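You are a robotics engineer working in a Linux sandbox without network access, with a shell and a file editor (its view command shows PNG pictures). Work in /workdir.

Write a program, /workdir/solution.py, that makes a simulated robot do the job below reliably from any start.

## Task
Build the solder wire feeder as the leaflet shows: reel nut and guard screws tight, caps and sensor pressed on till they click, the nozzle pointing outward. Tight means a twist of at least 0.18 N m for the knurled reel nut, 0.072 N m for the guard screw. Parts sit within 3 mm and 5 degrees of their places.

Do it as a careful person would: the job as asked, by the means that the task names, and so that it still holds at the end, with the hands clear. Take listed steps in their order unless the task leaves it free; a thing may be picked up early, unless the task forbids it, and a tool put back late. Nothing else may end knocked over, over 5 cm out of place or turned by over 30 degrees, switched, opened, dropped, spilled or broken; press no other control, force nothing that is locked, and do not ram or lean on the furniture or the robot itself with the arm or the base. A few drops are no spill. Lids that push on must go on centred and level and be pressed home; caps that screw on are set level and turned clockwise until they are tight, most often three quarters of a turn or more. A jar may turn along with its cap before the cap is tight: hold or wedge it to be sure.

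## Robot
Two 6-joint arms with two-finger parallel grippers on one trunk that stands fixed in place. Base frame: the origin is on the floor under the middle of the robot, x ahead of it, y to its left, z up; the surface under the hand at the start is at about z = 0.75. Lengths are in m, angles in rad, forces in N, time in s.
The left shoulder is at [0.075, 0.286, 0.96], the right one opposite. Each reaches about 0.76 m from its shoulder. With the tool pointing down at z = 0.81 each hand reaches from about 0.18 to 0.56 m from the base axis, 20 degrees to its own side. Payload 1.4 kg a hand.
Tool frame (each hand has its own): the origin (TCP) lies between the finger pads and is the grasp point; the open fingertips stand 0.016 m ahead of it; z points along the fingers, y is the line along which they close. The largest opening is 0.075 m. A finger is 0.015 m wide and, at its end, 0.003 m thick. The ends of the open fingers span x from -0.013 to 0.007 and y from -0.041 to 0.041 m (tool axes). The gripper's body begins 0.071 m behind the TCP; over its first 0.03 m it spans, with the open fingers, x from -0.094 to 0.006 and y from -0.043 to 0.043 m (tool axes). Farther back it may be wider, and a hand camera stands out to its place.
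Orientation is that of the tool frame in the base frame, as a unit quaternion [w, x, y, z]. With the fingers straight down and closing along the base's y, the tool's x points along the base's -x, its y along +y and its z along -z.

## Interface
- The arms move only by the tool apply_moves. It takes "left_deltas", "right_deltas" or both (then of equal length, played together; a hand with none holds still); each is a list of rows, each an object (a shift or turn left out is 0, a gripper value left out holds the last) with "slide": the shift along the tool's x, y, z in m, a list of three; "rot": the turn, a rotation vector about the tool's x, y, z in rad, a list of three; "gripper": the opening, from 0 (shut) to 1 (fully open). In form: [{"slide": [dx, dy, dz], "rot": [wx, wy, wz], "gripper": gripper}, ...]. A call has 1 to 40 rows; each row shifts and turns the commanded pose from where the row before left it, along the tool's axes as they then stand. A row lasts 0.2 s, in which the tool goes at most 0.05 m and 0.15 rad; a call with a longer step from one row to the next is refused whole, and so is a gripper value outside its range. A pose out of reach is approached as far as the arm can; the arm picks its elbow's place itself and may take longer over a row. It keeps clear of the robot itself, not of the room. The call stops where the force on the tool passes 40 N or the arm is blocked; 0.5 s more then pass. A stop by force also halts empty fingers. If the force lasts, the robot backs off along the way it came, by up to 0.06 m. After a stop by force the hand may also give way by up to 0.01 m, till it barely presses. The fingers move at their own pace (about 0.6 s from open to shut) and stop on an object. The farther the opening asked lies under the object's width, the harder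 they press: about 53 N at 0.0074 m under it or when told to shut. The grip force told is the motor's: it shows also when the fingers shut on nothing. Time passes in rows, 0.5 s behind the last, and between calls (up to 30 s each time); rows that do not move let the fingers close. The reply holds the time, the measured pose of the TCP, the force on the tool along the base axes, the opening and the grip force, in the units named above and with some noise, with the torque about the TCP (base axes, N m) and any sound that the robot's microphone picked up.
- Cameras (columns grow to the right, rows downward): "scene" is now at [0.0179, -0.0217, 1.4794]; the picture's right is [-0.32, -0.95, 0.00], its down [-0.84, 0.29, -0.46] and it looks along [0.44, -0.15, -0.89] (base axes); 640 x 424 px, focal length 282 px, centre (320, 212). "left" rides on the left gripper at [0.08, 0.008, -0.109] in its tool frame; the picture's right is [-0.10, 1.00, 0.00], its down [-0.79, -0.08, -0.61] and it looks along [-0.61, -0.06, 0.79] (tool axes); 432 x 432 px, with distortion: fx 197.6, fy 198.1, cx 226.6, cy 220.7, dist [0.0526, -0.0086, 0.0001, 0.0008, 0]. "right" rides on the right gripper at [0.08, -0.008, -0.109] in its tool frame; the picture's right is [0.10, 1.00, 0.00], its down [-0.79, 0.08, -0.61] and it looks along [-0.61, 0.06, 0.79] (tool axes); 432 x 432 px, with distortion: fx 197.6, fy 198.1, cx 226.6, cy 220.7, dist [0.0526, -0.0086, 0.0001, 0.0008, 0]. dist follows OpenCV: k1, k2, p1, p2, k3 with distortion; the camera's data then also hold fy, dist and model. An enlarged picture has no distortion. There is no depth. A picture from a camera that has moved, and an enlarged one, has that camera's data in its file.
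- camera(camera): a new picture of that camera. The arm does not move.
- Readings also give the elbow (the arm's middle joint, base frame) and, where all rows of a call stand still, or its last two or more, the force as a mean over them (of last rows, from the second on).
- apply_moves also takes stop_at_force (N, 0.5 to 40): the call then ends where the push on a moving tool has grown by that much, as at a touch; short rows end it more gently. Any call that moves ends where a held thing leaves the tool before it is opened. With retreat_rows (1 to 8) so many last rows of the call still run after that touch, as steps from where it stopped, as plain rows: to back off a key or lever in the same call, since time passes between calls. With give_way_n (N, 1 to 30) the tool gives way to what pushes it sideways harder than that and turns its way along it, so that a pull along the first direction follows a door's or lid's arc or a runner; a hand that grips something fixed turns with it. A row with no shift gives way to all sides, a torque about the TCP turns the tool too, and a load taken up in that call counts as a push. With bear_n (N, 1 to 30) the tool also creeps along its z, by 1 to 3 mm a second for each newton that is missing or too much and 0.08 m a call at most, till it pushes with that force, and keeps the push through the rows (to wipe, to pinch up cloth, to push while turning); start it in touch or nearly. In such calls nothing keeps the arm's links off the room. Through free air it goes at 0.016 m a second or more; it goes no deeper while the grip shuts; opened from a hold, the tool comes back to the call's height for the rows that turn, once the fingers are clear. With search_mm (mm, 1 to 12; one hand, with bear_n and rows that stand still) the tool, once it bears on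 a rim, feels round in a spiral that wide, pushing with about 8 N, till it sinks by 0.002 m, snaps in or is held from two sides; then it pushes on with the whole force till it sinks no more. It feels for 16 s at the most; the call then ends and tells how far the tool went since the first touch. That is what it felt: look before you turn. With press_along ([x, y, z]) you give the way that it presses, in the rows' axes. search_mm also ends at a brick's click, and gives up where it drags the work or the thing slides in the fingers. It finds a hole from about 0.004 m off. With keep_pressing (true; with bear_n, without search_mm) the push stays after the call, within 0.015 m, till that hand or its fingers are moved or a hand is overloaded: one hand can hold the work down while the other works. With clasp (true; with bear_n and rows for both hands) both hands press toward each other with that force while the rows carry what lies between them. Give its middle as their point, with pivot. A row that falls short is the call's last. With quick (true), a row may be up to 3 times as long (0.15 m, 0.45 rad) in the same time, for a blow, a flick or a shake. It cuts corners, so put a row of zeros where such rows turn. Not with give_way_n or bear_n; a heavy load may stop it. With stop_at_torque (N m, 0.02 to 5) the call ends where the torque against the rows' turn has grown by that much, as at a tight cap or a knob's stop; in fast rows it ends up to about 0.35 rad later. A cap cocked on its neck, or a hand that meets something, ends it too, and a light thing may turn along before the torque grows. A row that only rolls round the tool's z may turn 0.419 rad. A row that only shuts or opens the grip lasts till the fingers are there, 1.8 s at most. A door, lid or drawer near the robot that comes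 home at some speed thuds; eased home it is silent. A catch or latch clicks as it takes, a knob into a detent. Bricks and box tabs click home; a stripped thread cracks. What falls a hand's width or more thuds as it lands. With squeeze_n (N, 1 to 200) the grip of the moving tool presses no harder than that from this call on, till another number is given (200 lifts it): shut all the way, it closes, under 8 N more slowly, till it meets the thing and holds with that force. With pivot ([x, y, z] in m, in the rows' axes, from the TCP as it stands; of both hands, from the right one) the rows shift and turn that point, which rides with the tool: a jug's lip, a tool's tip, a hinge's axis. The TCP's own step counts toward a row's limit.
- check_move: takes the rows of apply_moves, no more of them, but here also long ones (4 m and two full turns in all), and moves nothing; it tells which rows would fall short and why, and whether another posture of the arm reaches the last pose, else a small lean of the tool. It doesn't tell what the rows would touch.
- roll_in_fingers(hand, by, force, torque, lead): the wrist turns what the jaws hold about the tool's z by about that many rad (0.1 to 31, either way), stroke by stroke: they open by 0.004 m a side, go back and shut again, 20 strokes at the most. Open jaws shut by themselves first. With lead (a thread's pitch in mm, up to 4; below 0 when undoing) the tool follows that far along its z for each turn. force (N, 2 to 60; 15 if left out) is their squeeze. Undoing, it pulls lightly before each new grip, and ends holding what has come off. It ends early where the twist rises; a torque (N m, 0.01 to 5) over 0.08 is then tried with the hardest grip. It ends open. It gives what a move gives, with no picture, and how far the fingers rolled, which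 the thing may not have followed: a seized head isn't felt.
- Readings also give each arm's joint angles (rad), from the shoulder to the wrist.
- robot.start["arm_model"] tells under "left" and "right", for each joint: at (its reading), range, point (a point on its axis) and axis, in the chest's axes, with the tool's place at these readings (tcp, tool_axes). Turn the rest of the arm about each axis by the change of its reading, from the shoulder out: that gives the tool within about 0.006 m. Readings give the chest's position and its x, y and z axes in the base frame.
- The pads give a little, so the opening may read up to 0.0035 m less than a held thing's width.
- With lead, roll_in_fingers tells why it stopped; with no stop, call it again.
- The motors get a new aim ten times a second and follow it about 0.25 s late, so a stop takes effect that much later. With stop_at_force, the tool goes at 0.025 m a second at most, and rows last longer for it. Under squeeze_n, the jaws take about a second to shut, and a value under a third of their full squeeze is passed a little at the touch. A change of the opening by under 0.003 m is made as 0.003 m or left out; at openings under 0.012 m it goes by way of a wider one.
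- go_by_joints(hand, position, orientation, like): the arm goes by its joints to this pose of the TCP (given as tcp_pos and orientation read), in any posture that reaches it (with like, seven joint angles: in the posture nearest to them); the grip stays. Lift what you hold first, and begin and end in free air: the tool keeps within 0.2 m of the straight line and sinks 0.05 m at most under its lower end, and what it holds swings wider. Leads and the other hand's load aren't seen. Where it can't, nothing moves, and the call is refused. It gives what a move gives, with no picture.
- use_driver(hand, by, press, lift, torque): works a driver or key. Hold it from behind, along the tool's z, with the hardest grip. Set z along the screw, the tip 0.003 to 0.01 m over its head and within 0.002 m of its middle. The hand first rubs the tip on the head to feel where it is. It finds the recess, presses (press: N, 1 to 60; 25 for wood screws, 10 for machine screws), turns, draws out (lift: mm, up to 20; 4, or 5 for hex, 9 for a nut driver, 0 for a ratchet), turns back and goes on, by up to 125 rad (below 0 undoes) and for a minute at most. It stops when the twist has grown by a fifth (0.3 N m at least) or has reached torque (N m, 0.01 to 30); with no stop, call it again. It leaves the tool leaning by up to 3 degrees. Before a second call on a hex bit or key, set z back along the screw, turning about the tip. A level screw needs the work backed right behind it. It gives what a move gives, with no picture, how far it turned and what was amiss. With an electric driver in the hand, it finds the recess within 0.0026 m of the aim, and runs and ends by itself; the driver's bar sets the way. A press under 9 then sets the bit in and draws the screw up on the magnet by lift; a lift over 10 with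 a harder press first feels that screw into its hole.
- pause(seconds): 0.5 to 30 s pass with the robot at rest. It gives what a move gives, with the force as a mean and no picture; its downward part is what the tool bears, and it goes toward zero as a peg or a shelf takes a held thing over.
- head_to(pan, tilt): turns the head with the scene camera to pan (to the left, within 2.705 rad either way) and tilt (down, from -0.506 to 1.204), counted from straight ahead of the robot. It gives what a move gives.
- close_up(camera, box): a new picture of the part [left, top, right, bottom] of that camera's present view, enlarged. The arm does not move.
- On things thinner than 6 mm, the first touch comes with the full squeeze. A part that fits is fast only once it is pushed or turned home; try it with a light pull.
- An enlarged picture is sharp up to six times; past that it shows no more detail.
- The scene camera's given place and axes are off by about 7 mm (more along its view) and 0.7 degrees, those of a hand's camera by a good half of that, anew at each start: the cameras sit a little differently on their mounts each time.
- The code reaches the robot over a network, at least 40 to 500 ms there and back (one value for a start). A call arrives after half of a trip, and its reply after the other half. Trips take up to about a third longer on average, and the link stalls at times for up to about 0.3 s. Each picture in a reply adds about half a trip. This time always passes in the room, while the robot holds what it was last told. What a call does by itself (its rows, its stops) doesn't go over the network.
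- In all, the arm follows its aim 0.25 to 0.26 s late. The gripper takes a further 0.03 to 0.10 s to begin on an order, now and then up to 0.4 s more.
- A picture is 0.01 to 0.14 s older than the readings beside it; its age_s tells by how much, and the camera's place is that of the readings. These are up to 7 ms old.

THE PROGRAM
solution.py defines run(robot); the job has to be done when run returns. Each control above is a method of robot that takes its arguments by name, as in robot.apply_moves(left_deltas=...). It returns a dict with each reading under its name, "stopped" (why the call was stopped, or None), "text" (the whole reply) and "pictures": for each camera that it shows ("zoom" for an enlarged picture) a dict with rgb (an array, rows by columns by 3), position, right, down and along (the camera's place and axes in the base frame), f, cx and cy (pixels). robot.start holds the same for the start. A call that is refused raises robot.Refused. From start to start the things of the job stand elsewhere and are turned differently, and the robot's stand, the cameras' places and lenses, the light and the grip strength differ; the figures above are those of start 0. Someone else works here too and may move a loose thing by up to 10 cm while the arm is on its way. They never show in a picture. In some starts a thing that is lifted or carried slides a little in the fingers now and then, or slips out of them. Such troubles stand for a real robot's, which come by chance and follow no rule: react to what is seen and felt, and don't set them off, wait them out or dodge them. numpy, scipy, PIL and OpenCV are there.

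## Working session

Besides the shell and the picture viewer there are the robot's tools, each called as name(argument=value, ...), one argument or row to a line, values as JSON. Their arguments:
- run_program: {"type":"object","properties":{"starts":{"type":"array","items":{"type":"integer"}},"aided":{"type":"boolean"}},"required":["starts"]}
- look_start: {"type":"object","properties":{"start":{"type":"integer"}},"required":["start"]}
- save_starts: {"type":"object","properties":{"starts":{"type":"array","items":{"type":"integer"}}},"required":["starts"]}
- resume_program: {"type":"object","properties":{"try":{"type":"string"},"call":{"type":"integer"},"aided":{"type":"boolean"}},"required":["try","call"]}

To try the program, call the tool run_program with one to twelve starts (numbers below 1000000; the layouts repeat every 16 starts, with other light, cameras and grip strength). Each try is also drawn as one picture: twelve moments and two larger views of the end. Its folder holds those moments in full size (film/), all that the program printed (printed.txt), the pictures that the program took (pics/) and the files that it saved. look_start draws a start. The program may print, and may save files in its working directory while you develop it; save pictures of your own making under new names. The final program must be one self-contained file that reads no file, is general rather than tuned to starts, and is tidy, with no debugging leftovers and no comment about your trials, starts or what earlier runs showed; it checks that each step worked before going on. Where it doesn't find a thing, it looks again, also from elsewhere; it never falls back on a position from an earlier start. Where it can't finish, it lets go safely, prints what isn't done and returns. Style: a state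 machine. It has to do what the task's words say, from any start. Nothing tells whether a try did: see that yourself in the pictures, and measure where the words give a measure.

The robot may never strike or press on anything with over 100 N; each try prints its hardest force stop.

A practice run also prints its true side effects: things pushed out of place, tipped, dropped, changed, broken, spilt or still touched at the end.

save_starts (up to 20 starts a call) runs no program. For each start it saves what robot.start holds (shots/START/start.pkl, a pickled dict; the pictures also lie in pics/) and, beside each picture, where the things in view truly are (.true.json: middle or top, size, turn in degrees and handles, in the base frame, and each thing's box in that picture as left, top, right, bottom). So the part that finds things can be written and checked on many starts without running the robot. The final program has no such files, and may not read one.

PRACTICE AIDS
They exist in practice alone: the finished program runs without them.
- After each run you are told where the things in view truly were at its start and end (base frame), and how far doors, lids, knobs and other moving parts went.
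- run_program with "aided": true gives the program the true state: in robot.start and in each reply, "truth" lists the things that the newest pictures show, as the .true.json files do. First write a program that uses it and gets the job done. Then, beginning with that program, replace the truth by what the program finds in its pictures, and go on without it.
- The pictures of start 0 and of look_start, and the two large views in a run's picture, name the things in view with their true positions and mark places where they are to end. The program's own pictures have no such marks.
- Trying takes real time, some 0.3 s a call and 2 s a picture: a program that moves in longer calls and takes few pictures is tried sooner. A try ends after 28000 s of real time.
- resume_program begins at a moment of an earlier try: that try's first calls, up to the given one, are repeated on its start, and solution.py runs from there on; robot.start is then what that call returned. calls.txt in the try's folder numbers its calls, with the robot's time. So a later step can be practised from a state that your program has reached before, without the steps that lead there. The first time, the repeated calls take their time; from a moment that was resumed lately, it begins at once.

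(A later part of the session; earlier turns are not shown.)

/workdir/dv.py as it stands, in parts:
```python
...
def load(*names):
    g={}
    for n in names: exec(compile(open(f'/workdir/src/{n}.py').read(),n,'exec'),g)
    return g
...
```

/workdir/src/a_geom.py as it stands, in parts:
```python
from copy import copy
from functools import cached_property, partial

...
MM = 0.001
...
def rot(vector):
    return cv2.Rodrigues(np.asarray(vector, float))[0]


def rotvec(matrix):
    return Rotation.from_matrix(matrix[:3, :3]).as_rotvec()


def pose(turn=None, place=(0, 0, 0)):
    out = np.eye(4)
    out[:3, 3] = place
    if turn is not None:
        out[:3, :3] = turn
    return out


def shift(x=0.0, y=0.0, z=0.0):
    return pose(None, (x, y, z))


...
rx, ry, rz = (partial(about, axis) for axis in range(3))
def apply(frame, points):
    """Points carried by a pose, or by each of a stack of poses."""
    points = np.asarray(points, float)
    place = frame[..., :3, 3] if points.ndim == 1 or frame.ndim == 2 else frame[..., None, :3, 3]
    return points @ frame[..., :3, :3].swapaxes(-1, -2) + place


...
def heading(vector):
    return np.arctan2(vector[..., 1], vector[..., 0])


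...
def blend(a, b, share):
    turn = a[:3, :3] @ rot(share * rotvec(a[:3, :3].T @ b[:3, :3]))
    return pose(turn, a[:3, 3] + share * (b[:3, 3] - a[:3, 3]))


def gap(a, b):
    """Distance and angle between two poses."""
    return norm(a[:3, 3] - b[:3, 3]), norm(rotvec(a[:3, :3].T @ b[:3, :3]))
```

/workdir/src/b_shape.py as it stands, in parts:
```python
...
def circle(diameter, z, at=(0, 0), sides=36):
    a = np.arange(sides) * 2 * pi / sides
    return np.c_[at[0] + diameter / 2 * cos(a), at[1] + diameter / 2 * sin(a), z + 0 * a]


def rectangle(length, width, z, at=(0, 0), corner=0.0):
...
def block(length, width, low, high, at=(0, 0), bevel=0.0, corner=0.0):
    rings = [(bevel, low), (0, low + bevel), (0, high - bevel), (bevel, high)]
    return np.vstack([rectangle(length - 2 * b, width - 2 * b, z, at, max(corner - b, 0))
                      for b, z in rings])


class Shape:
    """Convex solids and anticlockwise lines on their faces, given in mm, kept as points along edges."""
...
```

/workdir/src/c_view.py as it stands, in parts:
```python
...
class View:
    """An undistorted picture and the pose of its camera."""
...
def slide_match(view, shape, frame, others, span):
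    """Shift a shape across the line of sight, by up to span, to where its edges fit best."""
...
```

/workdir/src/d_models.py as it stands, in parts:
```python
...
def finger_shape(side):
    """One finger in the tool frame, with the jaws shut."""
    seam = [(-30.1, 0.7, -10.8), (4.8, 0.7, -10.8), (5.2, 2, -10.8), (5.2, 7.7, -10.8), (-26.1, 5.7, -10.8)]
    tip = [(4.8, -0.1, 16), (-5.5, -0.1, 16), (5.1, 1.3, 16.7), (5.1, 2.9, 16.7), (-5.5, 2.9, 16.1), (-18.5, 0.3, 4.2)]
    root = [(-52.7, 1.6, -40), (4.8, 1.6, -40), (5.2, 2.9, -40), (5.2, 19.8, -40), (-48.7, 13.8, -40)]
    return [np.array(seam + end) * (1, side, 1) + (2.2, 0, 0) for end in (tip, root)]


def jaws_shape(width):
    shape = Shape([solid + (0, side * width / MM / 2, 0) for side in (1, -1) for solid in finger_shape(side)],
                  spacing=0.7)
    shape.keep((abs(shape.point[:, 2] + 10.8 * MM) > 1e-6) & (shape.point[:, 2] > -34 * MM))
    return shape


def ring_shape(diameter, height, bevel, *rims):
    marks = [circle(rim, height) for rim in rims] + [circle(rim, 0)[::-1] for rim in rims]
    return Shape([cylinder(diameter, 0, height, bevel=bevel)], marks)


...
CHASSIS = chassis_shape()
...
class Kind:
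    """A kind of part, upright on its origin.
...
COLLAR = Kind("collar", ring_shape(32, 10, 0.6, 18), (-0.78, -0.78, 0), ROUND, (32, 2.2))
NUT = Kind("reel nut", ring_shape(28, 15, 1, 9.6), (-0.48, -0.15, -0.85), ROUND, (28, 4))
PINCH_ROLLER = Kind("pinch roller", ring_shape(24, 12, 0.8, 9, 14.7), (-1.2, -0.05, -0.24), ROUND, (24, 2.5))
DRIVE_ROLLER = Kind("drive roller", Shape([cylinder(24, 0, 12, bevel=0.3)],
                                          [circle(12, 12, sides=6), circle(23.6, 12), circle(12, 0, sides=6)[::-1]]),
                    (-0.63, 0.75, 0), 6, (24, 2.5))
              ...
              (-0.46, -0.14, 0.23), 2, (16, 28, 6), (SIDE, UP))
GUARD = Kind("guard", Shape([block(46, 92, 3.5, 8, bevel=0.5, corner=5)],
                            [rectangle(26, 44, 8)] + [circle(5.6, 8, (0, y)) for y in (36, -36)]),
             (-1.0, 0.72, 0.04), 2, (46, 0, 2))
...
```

View /workdir/tmp/a.png

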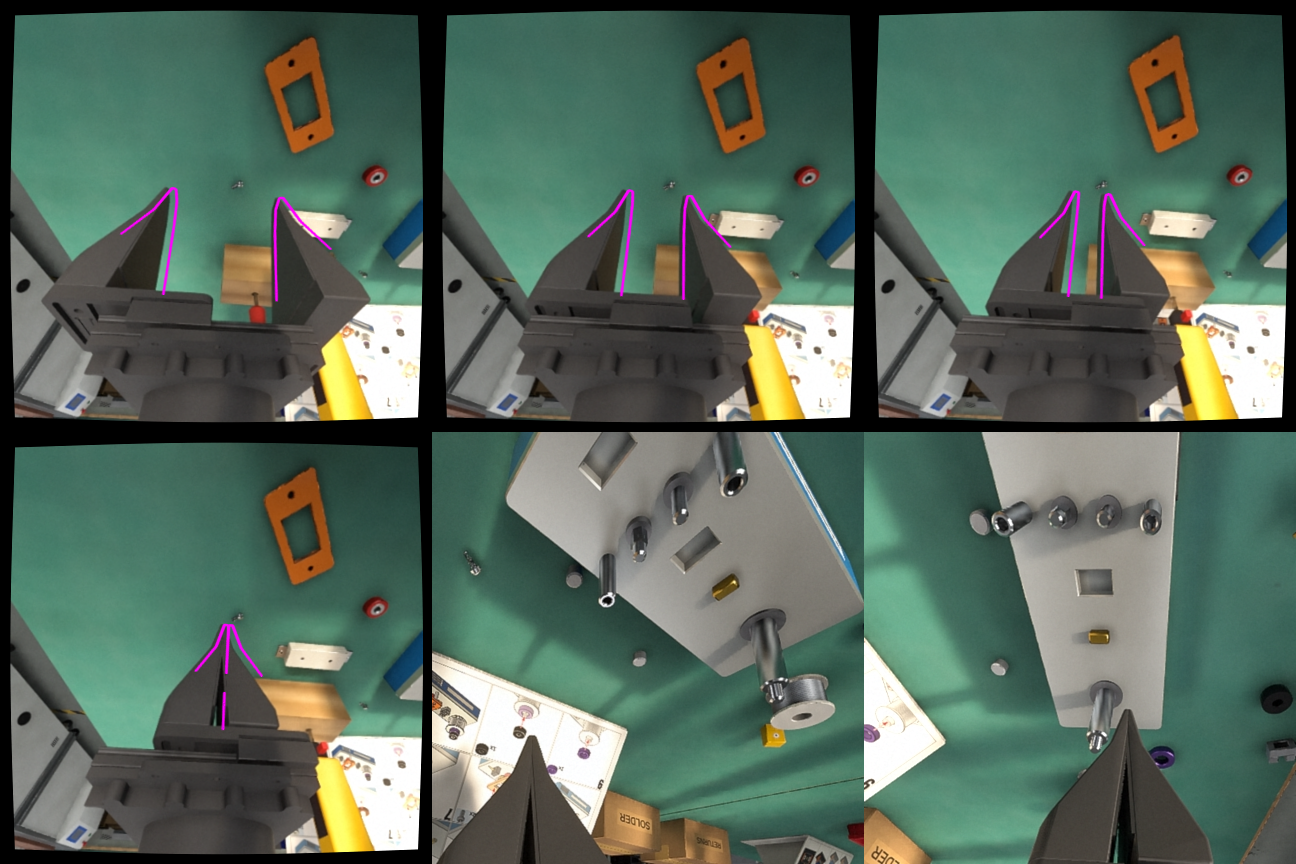

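```bash
cd /workdir && ls runs/011_start40/pics | head -5; df -h . | tail -1
python - <<'E'
import re
s=open('src/d_models.py').read()
s=s.replace('''def jaws_shape(width):
    shape = Shape([solid + (0, side * width / MM / 2, 0) for side in (1, -1) for solid in finger_shape(side)],
                  spacing=0.7)
''','''@lru_cache(64)
def jaws_shape(width):
    """The fingers at an opening in mm; their bases and the gripper's body only hide things."""
    bases = [np.vstack([rectangle(72, 18, -40, (-28, side * (width / 2 + 11))),
                        rectangle(72, 38, -56, (-28, side * (width / 2 + 19))),
                        rectangle(72, 60, -71, (-28, side * (width / 2 + 5)))]) for side in (1, -1)]
    shape = Shape([solid + (0, side * width / 2, 0) for side in (1, -1) for solid in finger_shape(side)],
                  hidden=bases + [block(102, 90, -110, -60, (-43, 0))], spacing=0.7)
''')
s=s.replace('''NUT = Kind("reel nut", ring_shape(28, 15, 1, 9.6)''','''NUT = Kind("reel nut", ring_shape(28, 15, 0.7, 10.2, 27.2)''')
s=s.replace('''[circle(12, 12, sides=6), circle(23.6, 12), circle(12, 0, sides=6)[::-1]]''','''[circle(11.8, 12, sides=6), circle(23.35, 12), circle(11.8, 0, sides=6)[::-1]]''')
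s=s.replace('''Shape([block(46, 92, 3.5, 8, bevel=0.5, corner=5)],
                            [rectangle(26, 44, 8)] + [circle(5.6, 8, (0, y)) for y in (36, -36)])''','''Shape([block(46, 92, 0, 8, bevel=0.3, corner=4.7)],
                            [rectangle(28, 44.4, 8)] + [circle(5.4, 8, (0, y)) for y in (36, -36)])''')
open('src/d_models.py','w').write(s)
s=open('src/a_geom.py').read()
s=s.replace('cached_property, partial','cached_property, lru_cache, partial')
open('src/a_geom.py','w').write(s)
E
cat > src/f_arm.py <<'E'
# ---------------------------------------------------------------- the arms

SIDES = {"right": 1, "left": -1}
LIMITS = np.array([(-1.2, 2.2), (-1.535, 2.059), (0.42, 3.054), (-1.535, 1.535), (0.035, 3.106), (-2.059, 2.059)])
PARKED = np.array([-1.0, 0.0, 1.65, 1.45, pi / 2, -0.5])
UPPER_ARM, FOREARM, WRIST_DROP, WRIST = 0.264, (0.245, 0, 0.06), 0.074, (-0.044, 0, -0.1663)
DOWN = ry(pi)
FULLY_OPEN = 0.075
ROW_SLIDE, ROW_TURN, MOST_ROWS = 0.049, 0.148, 40


def shoulder(side):
    return np.array([0.06, -side * 0.3, 0.96])


def forward(side, joints):
    q = np.moveaxis(joints, -1, 0)
    return (shift(*shoulder(side)) @ rz(side * q[0]) @ shift(0.02) @ ry(q[1]) @ shift(z=UPPER_ARM) @ ry(q[2] - pi / 2)
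            @ shift(*FOREARM) @ ry(q[3] - pi / 2) @ shift(z=-WRIST_DROP) @ rx(side * (pi / 2 - q[4]))
            @ rz(-side * q[5]) @ shift(*WRIST) @ DOWN)


def inverse(side, tools):
    """Joint angles for tool poses; a pose out of reach gives angles beyond the limits."""
    wrist = apply(tools, WRIST) - shoulder(side)
    swing, fore = heading(wrist), norm(FOREARM)
    m = rz(-swing) @ tools @ DOWN
    pitch = np.arctan2(m[..., 0, 2], m[..., 2, 2])
    out = norm(wrist[..., :2], axis=-1) - 0.02 + WRIST_DROP * sin(pitch)
    up = wrist[..., 2] + WRIST_DROP * cos(pitch)
    span = np.hypot(out, up).clip(0.02, UPPER_ARM + fore - 1e-6)
    lift = np.arctan2(out, up) - np.arccos((UPPER_ARM ** 2 + span ** 2 - fore ** 2) / (2 * UPPER_ARM * span))
    elbow = (np.arccos((span ** 2 - UPPER_ARM ** 2 - fore ** 2) / (2 * UPPER_ARM * fore))
             + np.arctan2(FOREARM[2], FOREARM[0]))
    return np.stack([side * swing, lift, elbow, pitch - lift - elbow + pi,
                     pi / 2 + side * np.arcsin(m[..., 1, 2].clip(-1, 1)),
                     -side * np.arctan2(m[..., 1, 0], m[..., 1, 1])], -1)


def slack(joints):
    """How far each joint is from its nearer limit."""
    return np.minimum(joints - LIMITS[:, 0], LIMITS[:, 1] - joints)


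def pointing(azimuth, tilt):
    """The tool with its jaws closing level and its fingers tilted from straight down toward that azimuth."""
    return rz(azimuth) @ ry(-tilt) @ DOWN


def small_pose(values):
    return pose(rot(values[3:]), values[:3])


def camera_pose(picture):
    axes = np.array([picture["right"], picture["down"], picture["along"]]).T
    return pose(Rotation.from_matrix(axes).as_matrix(), picture["position"])


class Link:
    """The robot and its latest reply."""

    def __init__(self, robot):
        self.robot, self.reply = robot, robot.start

    def __call__(self, control, **arguments):
        self.reply = getattr(self.robot, control)(**arguments)
        return self.reply


class Arm:
    """One arm. Poses are those of the real tool: the readings, corrected by offsets of the joints and the tool."""

    def __init__(self, link, name, offsets):
        self.link, self.name, self.side, self.offsets = link, name, SIDES[name], offsets
        self.lens = {key: value for key, value in link.reply["pictures"][name].items() if key != "rgb"}
        self.mount = inv(self.read) @ camera_pose(self.lens)
        self.aim = self.read

    def reading(self, what):
        return np.array(self.link.reply[f"{self.name}_{what}"])

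    @property
    def read(self):
        return pose(Rotation.from_quat(np.roll(self.reading("orientation"), -1)).as_matrix(), self.reading("tcp_pos"))

    @property
    def joints(self):
        return inverse(self.side, self.read)

    @property
    def width(self):
        return float(self.reading("gripper_width"))

    @property
    def tool(self):
        return self.tool_at(self.joints)

    def tool_at(self, joints, offsets=None):
        offsets = self.offsets if offsets is None else offsets
        return forward(self.side, joints + offsets[:6]) @ small_pose(offsets[6:])

    def solve(self, tools):
        return inverse(self.side, tools @ inv(small_pose(self.offsets[6:]))) - self.offsets[:6]

    def nearest(self, tools):
        return self.solve(tools).clip(LIMITS[:, 0] + 0.01, LIMITS[:, 1] - 0.01)

    def jaws(self, margin=0.5 * MM):
        return jaws_shape(round(self.width / MM)), self.tool, margin

    def line(self, start, end):
        """The joint angles along the straight way between two poses."""
        return self.nearest(np.array([blend(start, end, share) for share in np.linspace(0, 1, 12)]))

    def rows(self, legs, pace=1.0):
        """Rows along legs of joint angles, eased at the ends of each; the aim moves on with them."""
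        rows = []
        for leg in legs:
            poses = forward(self.side, leg)
            effort = np.cumsum([0] + [max(np.divide(gap(a, b), (ROW_SLIDE, ROW_TURN))) + 1e-9
                                      for a, b in zip(poses, poses[1:])])
            speed = np.ones(int(effort[-1] / pace + 1.6))
            speed[[0, -1]] = 0.45, 0.3
            marks = np.cumsum(speed) / speed.sum() * effort[-1]
            for goal in forward(self.side, np.array([np.interp(marks, effort, q) for q in leg.T]).T):
                count, start = int(max(np.divide(gap(self.aim, goal), (ROW_SLIDE, ROW_TURN)))) + 1, self.aim
                for k in range(count):
                    step = inv(self.aim) @ blend(start, goal, (k + 1) / count)
                    rows.append({"slide": step[:3, 3].tolist(), "rot": rotvec(step).tolist()})
                    self.aim = self.aim @ step
        return rows

    def play(self, rows, touching=False, **options):
        """Send rows; true if they all ran. Only while touching is the aim kept apart from the readings."""
        for first in range(0, len(rows), MOST_ROWS):
            stopped = self.link("apply_moves", **{self.name + "_deltas": rows[first:first + MOST_ROWS]},
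                                **options)["stopped"]
            if stopped:
                break
        if stopped or not touching:
            self.aim = self.read
        return not stopped

    def travel(self, legs, opening=None, pace=1.0):
        rows = self.rows(legs, pace)
        if opening is not None:
            rows[0]["gripper"] = min(opening / FULLY_OPEN, 1.0)
        return self.play(rows)

    def glide(self, goal, pace=0.6, touching=False, **options):
        start = self.tool_at(inverse(self.side, self.aim))
        return self.play(self.rows([self.line(start, goal)], pace), touching, **options)

    def settle(self, goal, within, tries=3):
        """Go to a pose in free air and correct what the soft joints leave; true if it got near."""
        for _ in range(tries):
            distance, angle = gap(self.tool, goal)
            if distance < within and angle < 0.012 or not self.glide(goal):
                break
        return gap(self.tool, goal)[0] < within + 1.5 * MM

    def grip(self, opening, **options):
        self.play([{"gripper": float(np.clip(opening / FULLY_OPEN, 0, 1))}], True, **options)
        return self.width

    def look(self, points, border=0.0):
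        """An enlarged picture of these points and a border round them."""
        seen = apply(inv(self.tool @ self.mount), points)
        flat = seen[:, :2] / seen[:, 2:].clip(0.02)
        pixels = flat * (1 + self.lens["dist"][0] * (flat ** 2).sum(1, keepdims=True).clip(0, 2)) * self.lens["f"]
        pixels = (pixels + (self.lens["cx"], self.lens["cy"])).clip(0, 432)
        half = int(np.clip(np.ptp(pixels, axis=0).max() / 2 + border * self.lens["f"] / seen[:, 2].mean(), 36, 200))
        u, v = np.clip((pixels.min(0) + pixels.max(0)) / 2, half, 432 - half).astype(int).tolist()
        picture = self.link("close_up", camera=self.name, box=[u - half, v - half, u + half, v + half])["pictures"]["zoom"]
        return View(picture, self.tool @ self.mount)

    def find_camera(self):
        """Work out how the camera sits from how it sees the open fingers."""
        jaws, tool, _ = self.jaws()
        views = [self.look(apply(tool, [(0, side * self.width / 2, -0.005)]), 0.03) for side in (1, -1)]
        start = blend(*(slide_match(view, jaws, tool, (), 0.008)[0] for view in views), 0.5)
        for reach in (14, 5):
            fit = Fit(views, jaws, start, (0.004,) * 3 + (0.006,) * 3, expected=tool, reach=reach)
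            start = fit.pose
        if fit.quality > 0.4:
            self.mount = inv(fit.pose) @ tool @ self.mount
        return fit.quality > 0.4


class Calibration:
    """A Kalman filter over both arms' offsets, the bench's level and the place of the chassis."""

    ARM_DOUBT = np.r_[radians([0.5, 0.5, 0.6, 2, 2, 2]), [0.003] * 3, [0.008] * 3]
    PLAY = np.r_[[0.0006] * 3, [0.0035] * 3]

    def __init__(self):
        self.state = np.r_[np.zeros(24), 0.75, 0, 0, 0]
        self.doubt = np.diag(np.r_[self.ARM_DOUBT, self.ARM_DOUBT, 0.003, 0, 0, 0] ** 2)

    @staticmethod
    def share(name):
        return slice(0, 12) if name == "right" else slice(12, 24)

    @property
    def level(self):
        return self.state[24]

    def chassis(self, state=None):
        level, x, y, yaw = (self.state if state is None else state)[24:]
        return shift(x, y, level) @ rz(yaw)

    def place_chassis(self, frame, distance, angle):
        self.state[25:] = *frame[:2, 3], heading(frame[:, 0])
        self.loosen(distance, angle)

    def loosen(self, distance, angle):
        self.doubt[25:, 25:] += np.diag(np.square([distance, distance, angle]))

    def learn(self, arm, fit):
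        """Take in a fit of the chassis to a picture from where the arm stands."""
        joints, seen, share = arm.joints, inv(arm.tool) @ fit.pose, self.share(arm.name)

        def miss(state):
            one, two = arm.tool_at(joints, state[share]) @ seen, self.chassis(state)
            return np.r_[apply(one, CHASSIS.middle) - apply(two, CHASSIS.middle), rotvec(one @ inv(two))]

        now = miss(self.state)
        slope = np.array([miss(self.state + step) - now for step in 1e-5 * np.eye(len(self.state))]).T / 1e-5
        play = slope[:, share][:, 6:] * self.PLAY
        gain = self.doubt @ slope.T @ inv(slope @ self.doubt @ slope.T + play @ play.T + 4 * fit.doubt)
        self.state -= gain @ now
        self.doubt -= gain @ slope @ self.doubt
        self.doubt = (self.doubt + self.doubt.T) / 2


E
cat > /tmp/q.py <<'E'
import sys; sys.path.insert(0,'/workdir')
import dv; from dv import *
globals().update(load('a_geom','b_shape','c_view','d_models','e_find','f_arm'))
rng=np.random.default_rng(0)
q=rng.uniform([-1,-.5,.5,-1,.5,-2],[1.5,1.2,2.5,1.5,2.5,2],(2000,6))
for s in (1,-1):
    T=forward(s,q); e=abs(inverse(s,T)-q).max(1); print((e<1e-6).mean())
D=pickle.load(open('tmp/arm.pkl','rb'))
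for st in (15,31):
    cal=Calibration(); cal.place_chassis(shift(.46,-.03,.75)@rz(-1.55),.015,.03)
    s0=pickle.load(open('shots/15/start.pkl','rb'))
    class R: start=s0
    L=Link(R); arms={h:Arm(L,h,cal.state[cal.share(h)]) for h in SIDES}
    for k in range(16):
        for h in SIDES:
            if k>=len(D[st,h]): continue
            l=D[st,h][k]
            if l['quality']<.8: continue
            L.reply=l['r']; a=arms[h]
            class F: pose=a.tool@inv(l['R'])@l['G']; doubt=l['doubt']
            p=a.tool[:3,3]; E=cal.chassis()@inv(F.pose)
            print(st,h,k,(apply(E,p)-p)*1000,degrees(rotvec(E)),abs(a.joints-l['q']).max().round(4))
            cal.learn(a,F)
    print(cal.state[24:]*1000,degrees(cal.state[:6]),cal.state[6:9]*1000,degrees(cal.state[9:12]))
E
export OMP_NUM_THREADS=1 OPENBLAS_NUM_THREADS=1; python /tmp/q.py
```

```text
000_left.json
000_left.png
000_right.json
000_right.png
000_scene.json
/dev/vda        252G  1.9G   80G   3% /
0.973
0.973
15 left 0 [ 7.86 10.19 -5.87] [3.54 0.83 1.07] 0.0009
15 right 1 [-8.98 13.37  2.32] [ 0.56 -2.73 -0.71] 0.0048
15 left 1 [ 0.55 -0.1   0.28] [-0.37 -0.16  0.15] 0.0022
15 right 2 [ 0.03  1.34 -0.58] [ 0.03 -0.15 -0.03] 0.0011
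15 left 2 [ 0.24 -1.51 -0.02] [ 0.19 -0.15  0.16] 0.0022
15 left 3 [-0.48  0.2  -1.54] [ 0.37  0.14 -0.13] 0.0021
15 right 4 [-4.43 -6.27  0.17] [-0.06 -0.87  0.05] 0.0011
15 left 4 [-0.01  2.77  3.36] [0.73 0.39 0.34] 0.0017
15 right 5 [ 0.93  1.54 -0.66] [-0.36 -0.1   0.17] 0.0044
15 left 5 [ 0.37 -1.85  1.51] [-0.45 -0.35 -0.07] 0.0012
15 left 6 [ 0.03 -0.93  0.93] [ 0.12 -0.12 -0.05] 0.0014
15 right 7 [-1.63 -0.02  1.98] [0.22 0.17 0.12] 0.0024
15 left 7 [ 0.28  0.2  -0.04] [-0.64 -0.05 -0.  ] 0.0013
15 right 8 [ 0.01 -1.12  0.09] [-0.04 -0.28 -0.26] 0.0033
15 left 8 [-0.06  0.6  -1.81] [-0.03 -0.32  0.03] 0.0011
15 right 9 [0.04 1.25 0.09] [-0.13 -0.3  -0.1 ] 0.0027
15 left 9 [1.71 0.13 1.28] [-0.1   0.63 -0.04] 0.002
15 left 10 [-0.3  -0.48  0.43] [-0.2  -0.2  -0.23] 0.0034
15 right 11 [-3.45 -3.48  0.08] [ 0.03 -0.24  0.45] 0.002
15 left 11 [-0.22 -0.62 -0.03] [-0.13 -0.21 -0.3 ] 0.0017
15 right 12 [-1.41 -0.59 -0.71] [-0.19 -0.43 -0.13] 0.0068
15 left 12 [ 0.32  0.05 -0.54] [ 0.19  0.03 -0.01] 0.0009
15 right 13 [ 0.77 -0.19 -0.48] [-0.06  0.06 -0.05] 0.0031
15 left 13 [-0.2  -1.01  1.36] [ 0.07 -0.37 -0.05] 0.0022
15 right 14 [ 0.14 -0.79  1.44] [-0.12  0.32 -0.11] 0.0015
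15 left 14 [ 0.12 -1.03  1.11] [-0.23 -0.29 -0.  ] 0.0005
15 right 15 [ 0.48 -1.86  0.74] [0.22 0.05 0.11] 0.002
15 left 15 [ 0.27 -0.37  0.04] [-0.03 -0.12  0.05] 0.001
[  750.73   457.44   -21.95 -1538.62] [ 1.94  0.09 -0.2  -2.14  1.18  1.43] [-3.72 -0.26 -2.25] [ 0.12 -0.    0.01]
31 right 0 [6.42 8.24 8.56] [-0.07 -1.71 -0.44] 0.0013
31 left 0 [ 6.76  3.2  -6.87] [3.55 0.96 1.37] 0.0017
31 right 1 [-0.94  2.05 -3.74] [-0.03 -0.85  0.01] 0.0023
31 left 1 [-1.78 -1.48  0.26] [-0.38 -0.3   0.14] 0.0021
31 right 2 [ 1.69  1.14 -0.47] [ 0.1   0.13 -0.05] 0.0045
31 left 2 [ 0.91 -1.49  0.47] [ 0.12 -0.2   0.14] 0.0081
31 right 3 [-0.17 -0.94 -0.27] [-0.48 -1.21  0.36] 0.0023
31 left 3 [-1.18  0.24 -1.7 ] [ 0.41  0.03 -0.1 ] 0.0034
31 right 4 [-1.27 -0.7  -1.16] [-0.48 -0.52  0.08] 0.0011
31 left 4 [3.06 3.02 0.97] [0.27 0.18 0.25] 0.0006
31 right 5 [ 0.48  1.12 -0.08] [-0.04 -0.06  0.03] 0.0031
31 left 5 [-0.7  -1.67  2.13] [-0.29 -0.37 -0.05] 0.0013
31 right 6 [-0.42 -1.85 -0.94] [ 0.59 -0.3   0.19] 0.0016
31 left 6 [ 0.39 -0.89  0.56] [ 0.18 -0.18  0.  ] 0.0013
31 right 7 [-0.87  0.05  2.38] [-0.03  0.05  0.08] 0.0018
31 left 7 [ 0.09 -1.53  0.8 ] [-0.1   0.16  0.05] 0.0015
31 right 8 [ 1.02 -1.95  0.1 ] [-0.18  0.02 -0.27] 0.003
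31 left 8 [-0.13  0.08 -0.17] [ 0.3  -0.02  0.07] 0.0012
31 right 9 [ 0.25  0.65 -0.49] [-0.18 -0.15 -0.26] 0.003
31 left 9 [1.16 0.27 1.05] [-0.16  0.54  0.05] 0.0025
31 right 10 [ 0.66 -0.85 -0.58] [-0.03  0.03 -0.01] 0.0019
31 left 10 [-0.78  0.23  0.12] [-0.16 -0.29 -0.16] 0.0033
31 right 11 [-3.17 -1.78 -1.59] [-0.04 -0.39  0.18] 0.0009
31 left 11 [0.04 0.43 0.42] [ 0.02  0.06 -0.16] 0.0004
31 right 12 [-0.27  0.31 -1.1 ] [-0.29 -0.04 -0.16] 0.0037
31 left 12 [ 0.5  0.9 -1.2] [ 0.06 -0.12  0.03] 0.0007
31 right 13 [-0.48 -3.41 -2.23] [ 1.14 -0.17 -0.24] 0.0016
31 left 13 [ 0.83 -1.21  0.59] [ 0.18 -0.37  0.  ] 0.0014
31 right 14 [ 0.67 -3.59  3.62] [0.17 0.68 0.26] 0.0017
31 left 14 [-0.03 -1.17  0.72] [-0.2  -0.33 -0.02] 0.0015
31 right 15 [ 0.2  -1.22 -0.66] [ 0.12 -0.16  0.1 ] 0.0014
31 left 15 [-0.01  0.03 -0.33] [-0.08 -0.16  0.05] 0.001
[  749.38   454.69   -23.53 -1542.99] [ 1.75  0.08  0.34 -2.55  1.16  1.31] [-0.88 -0.14 -4.84] [ 0.01 -0.08  0.03]
```

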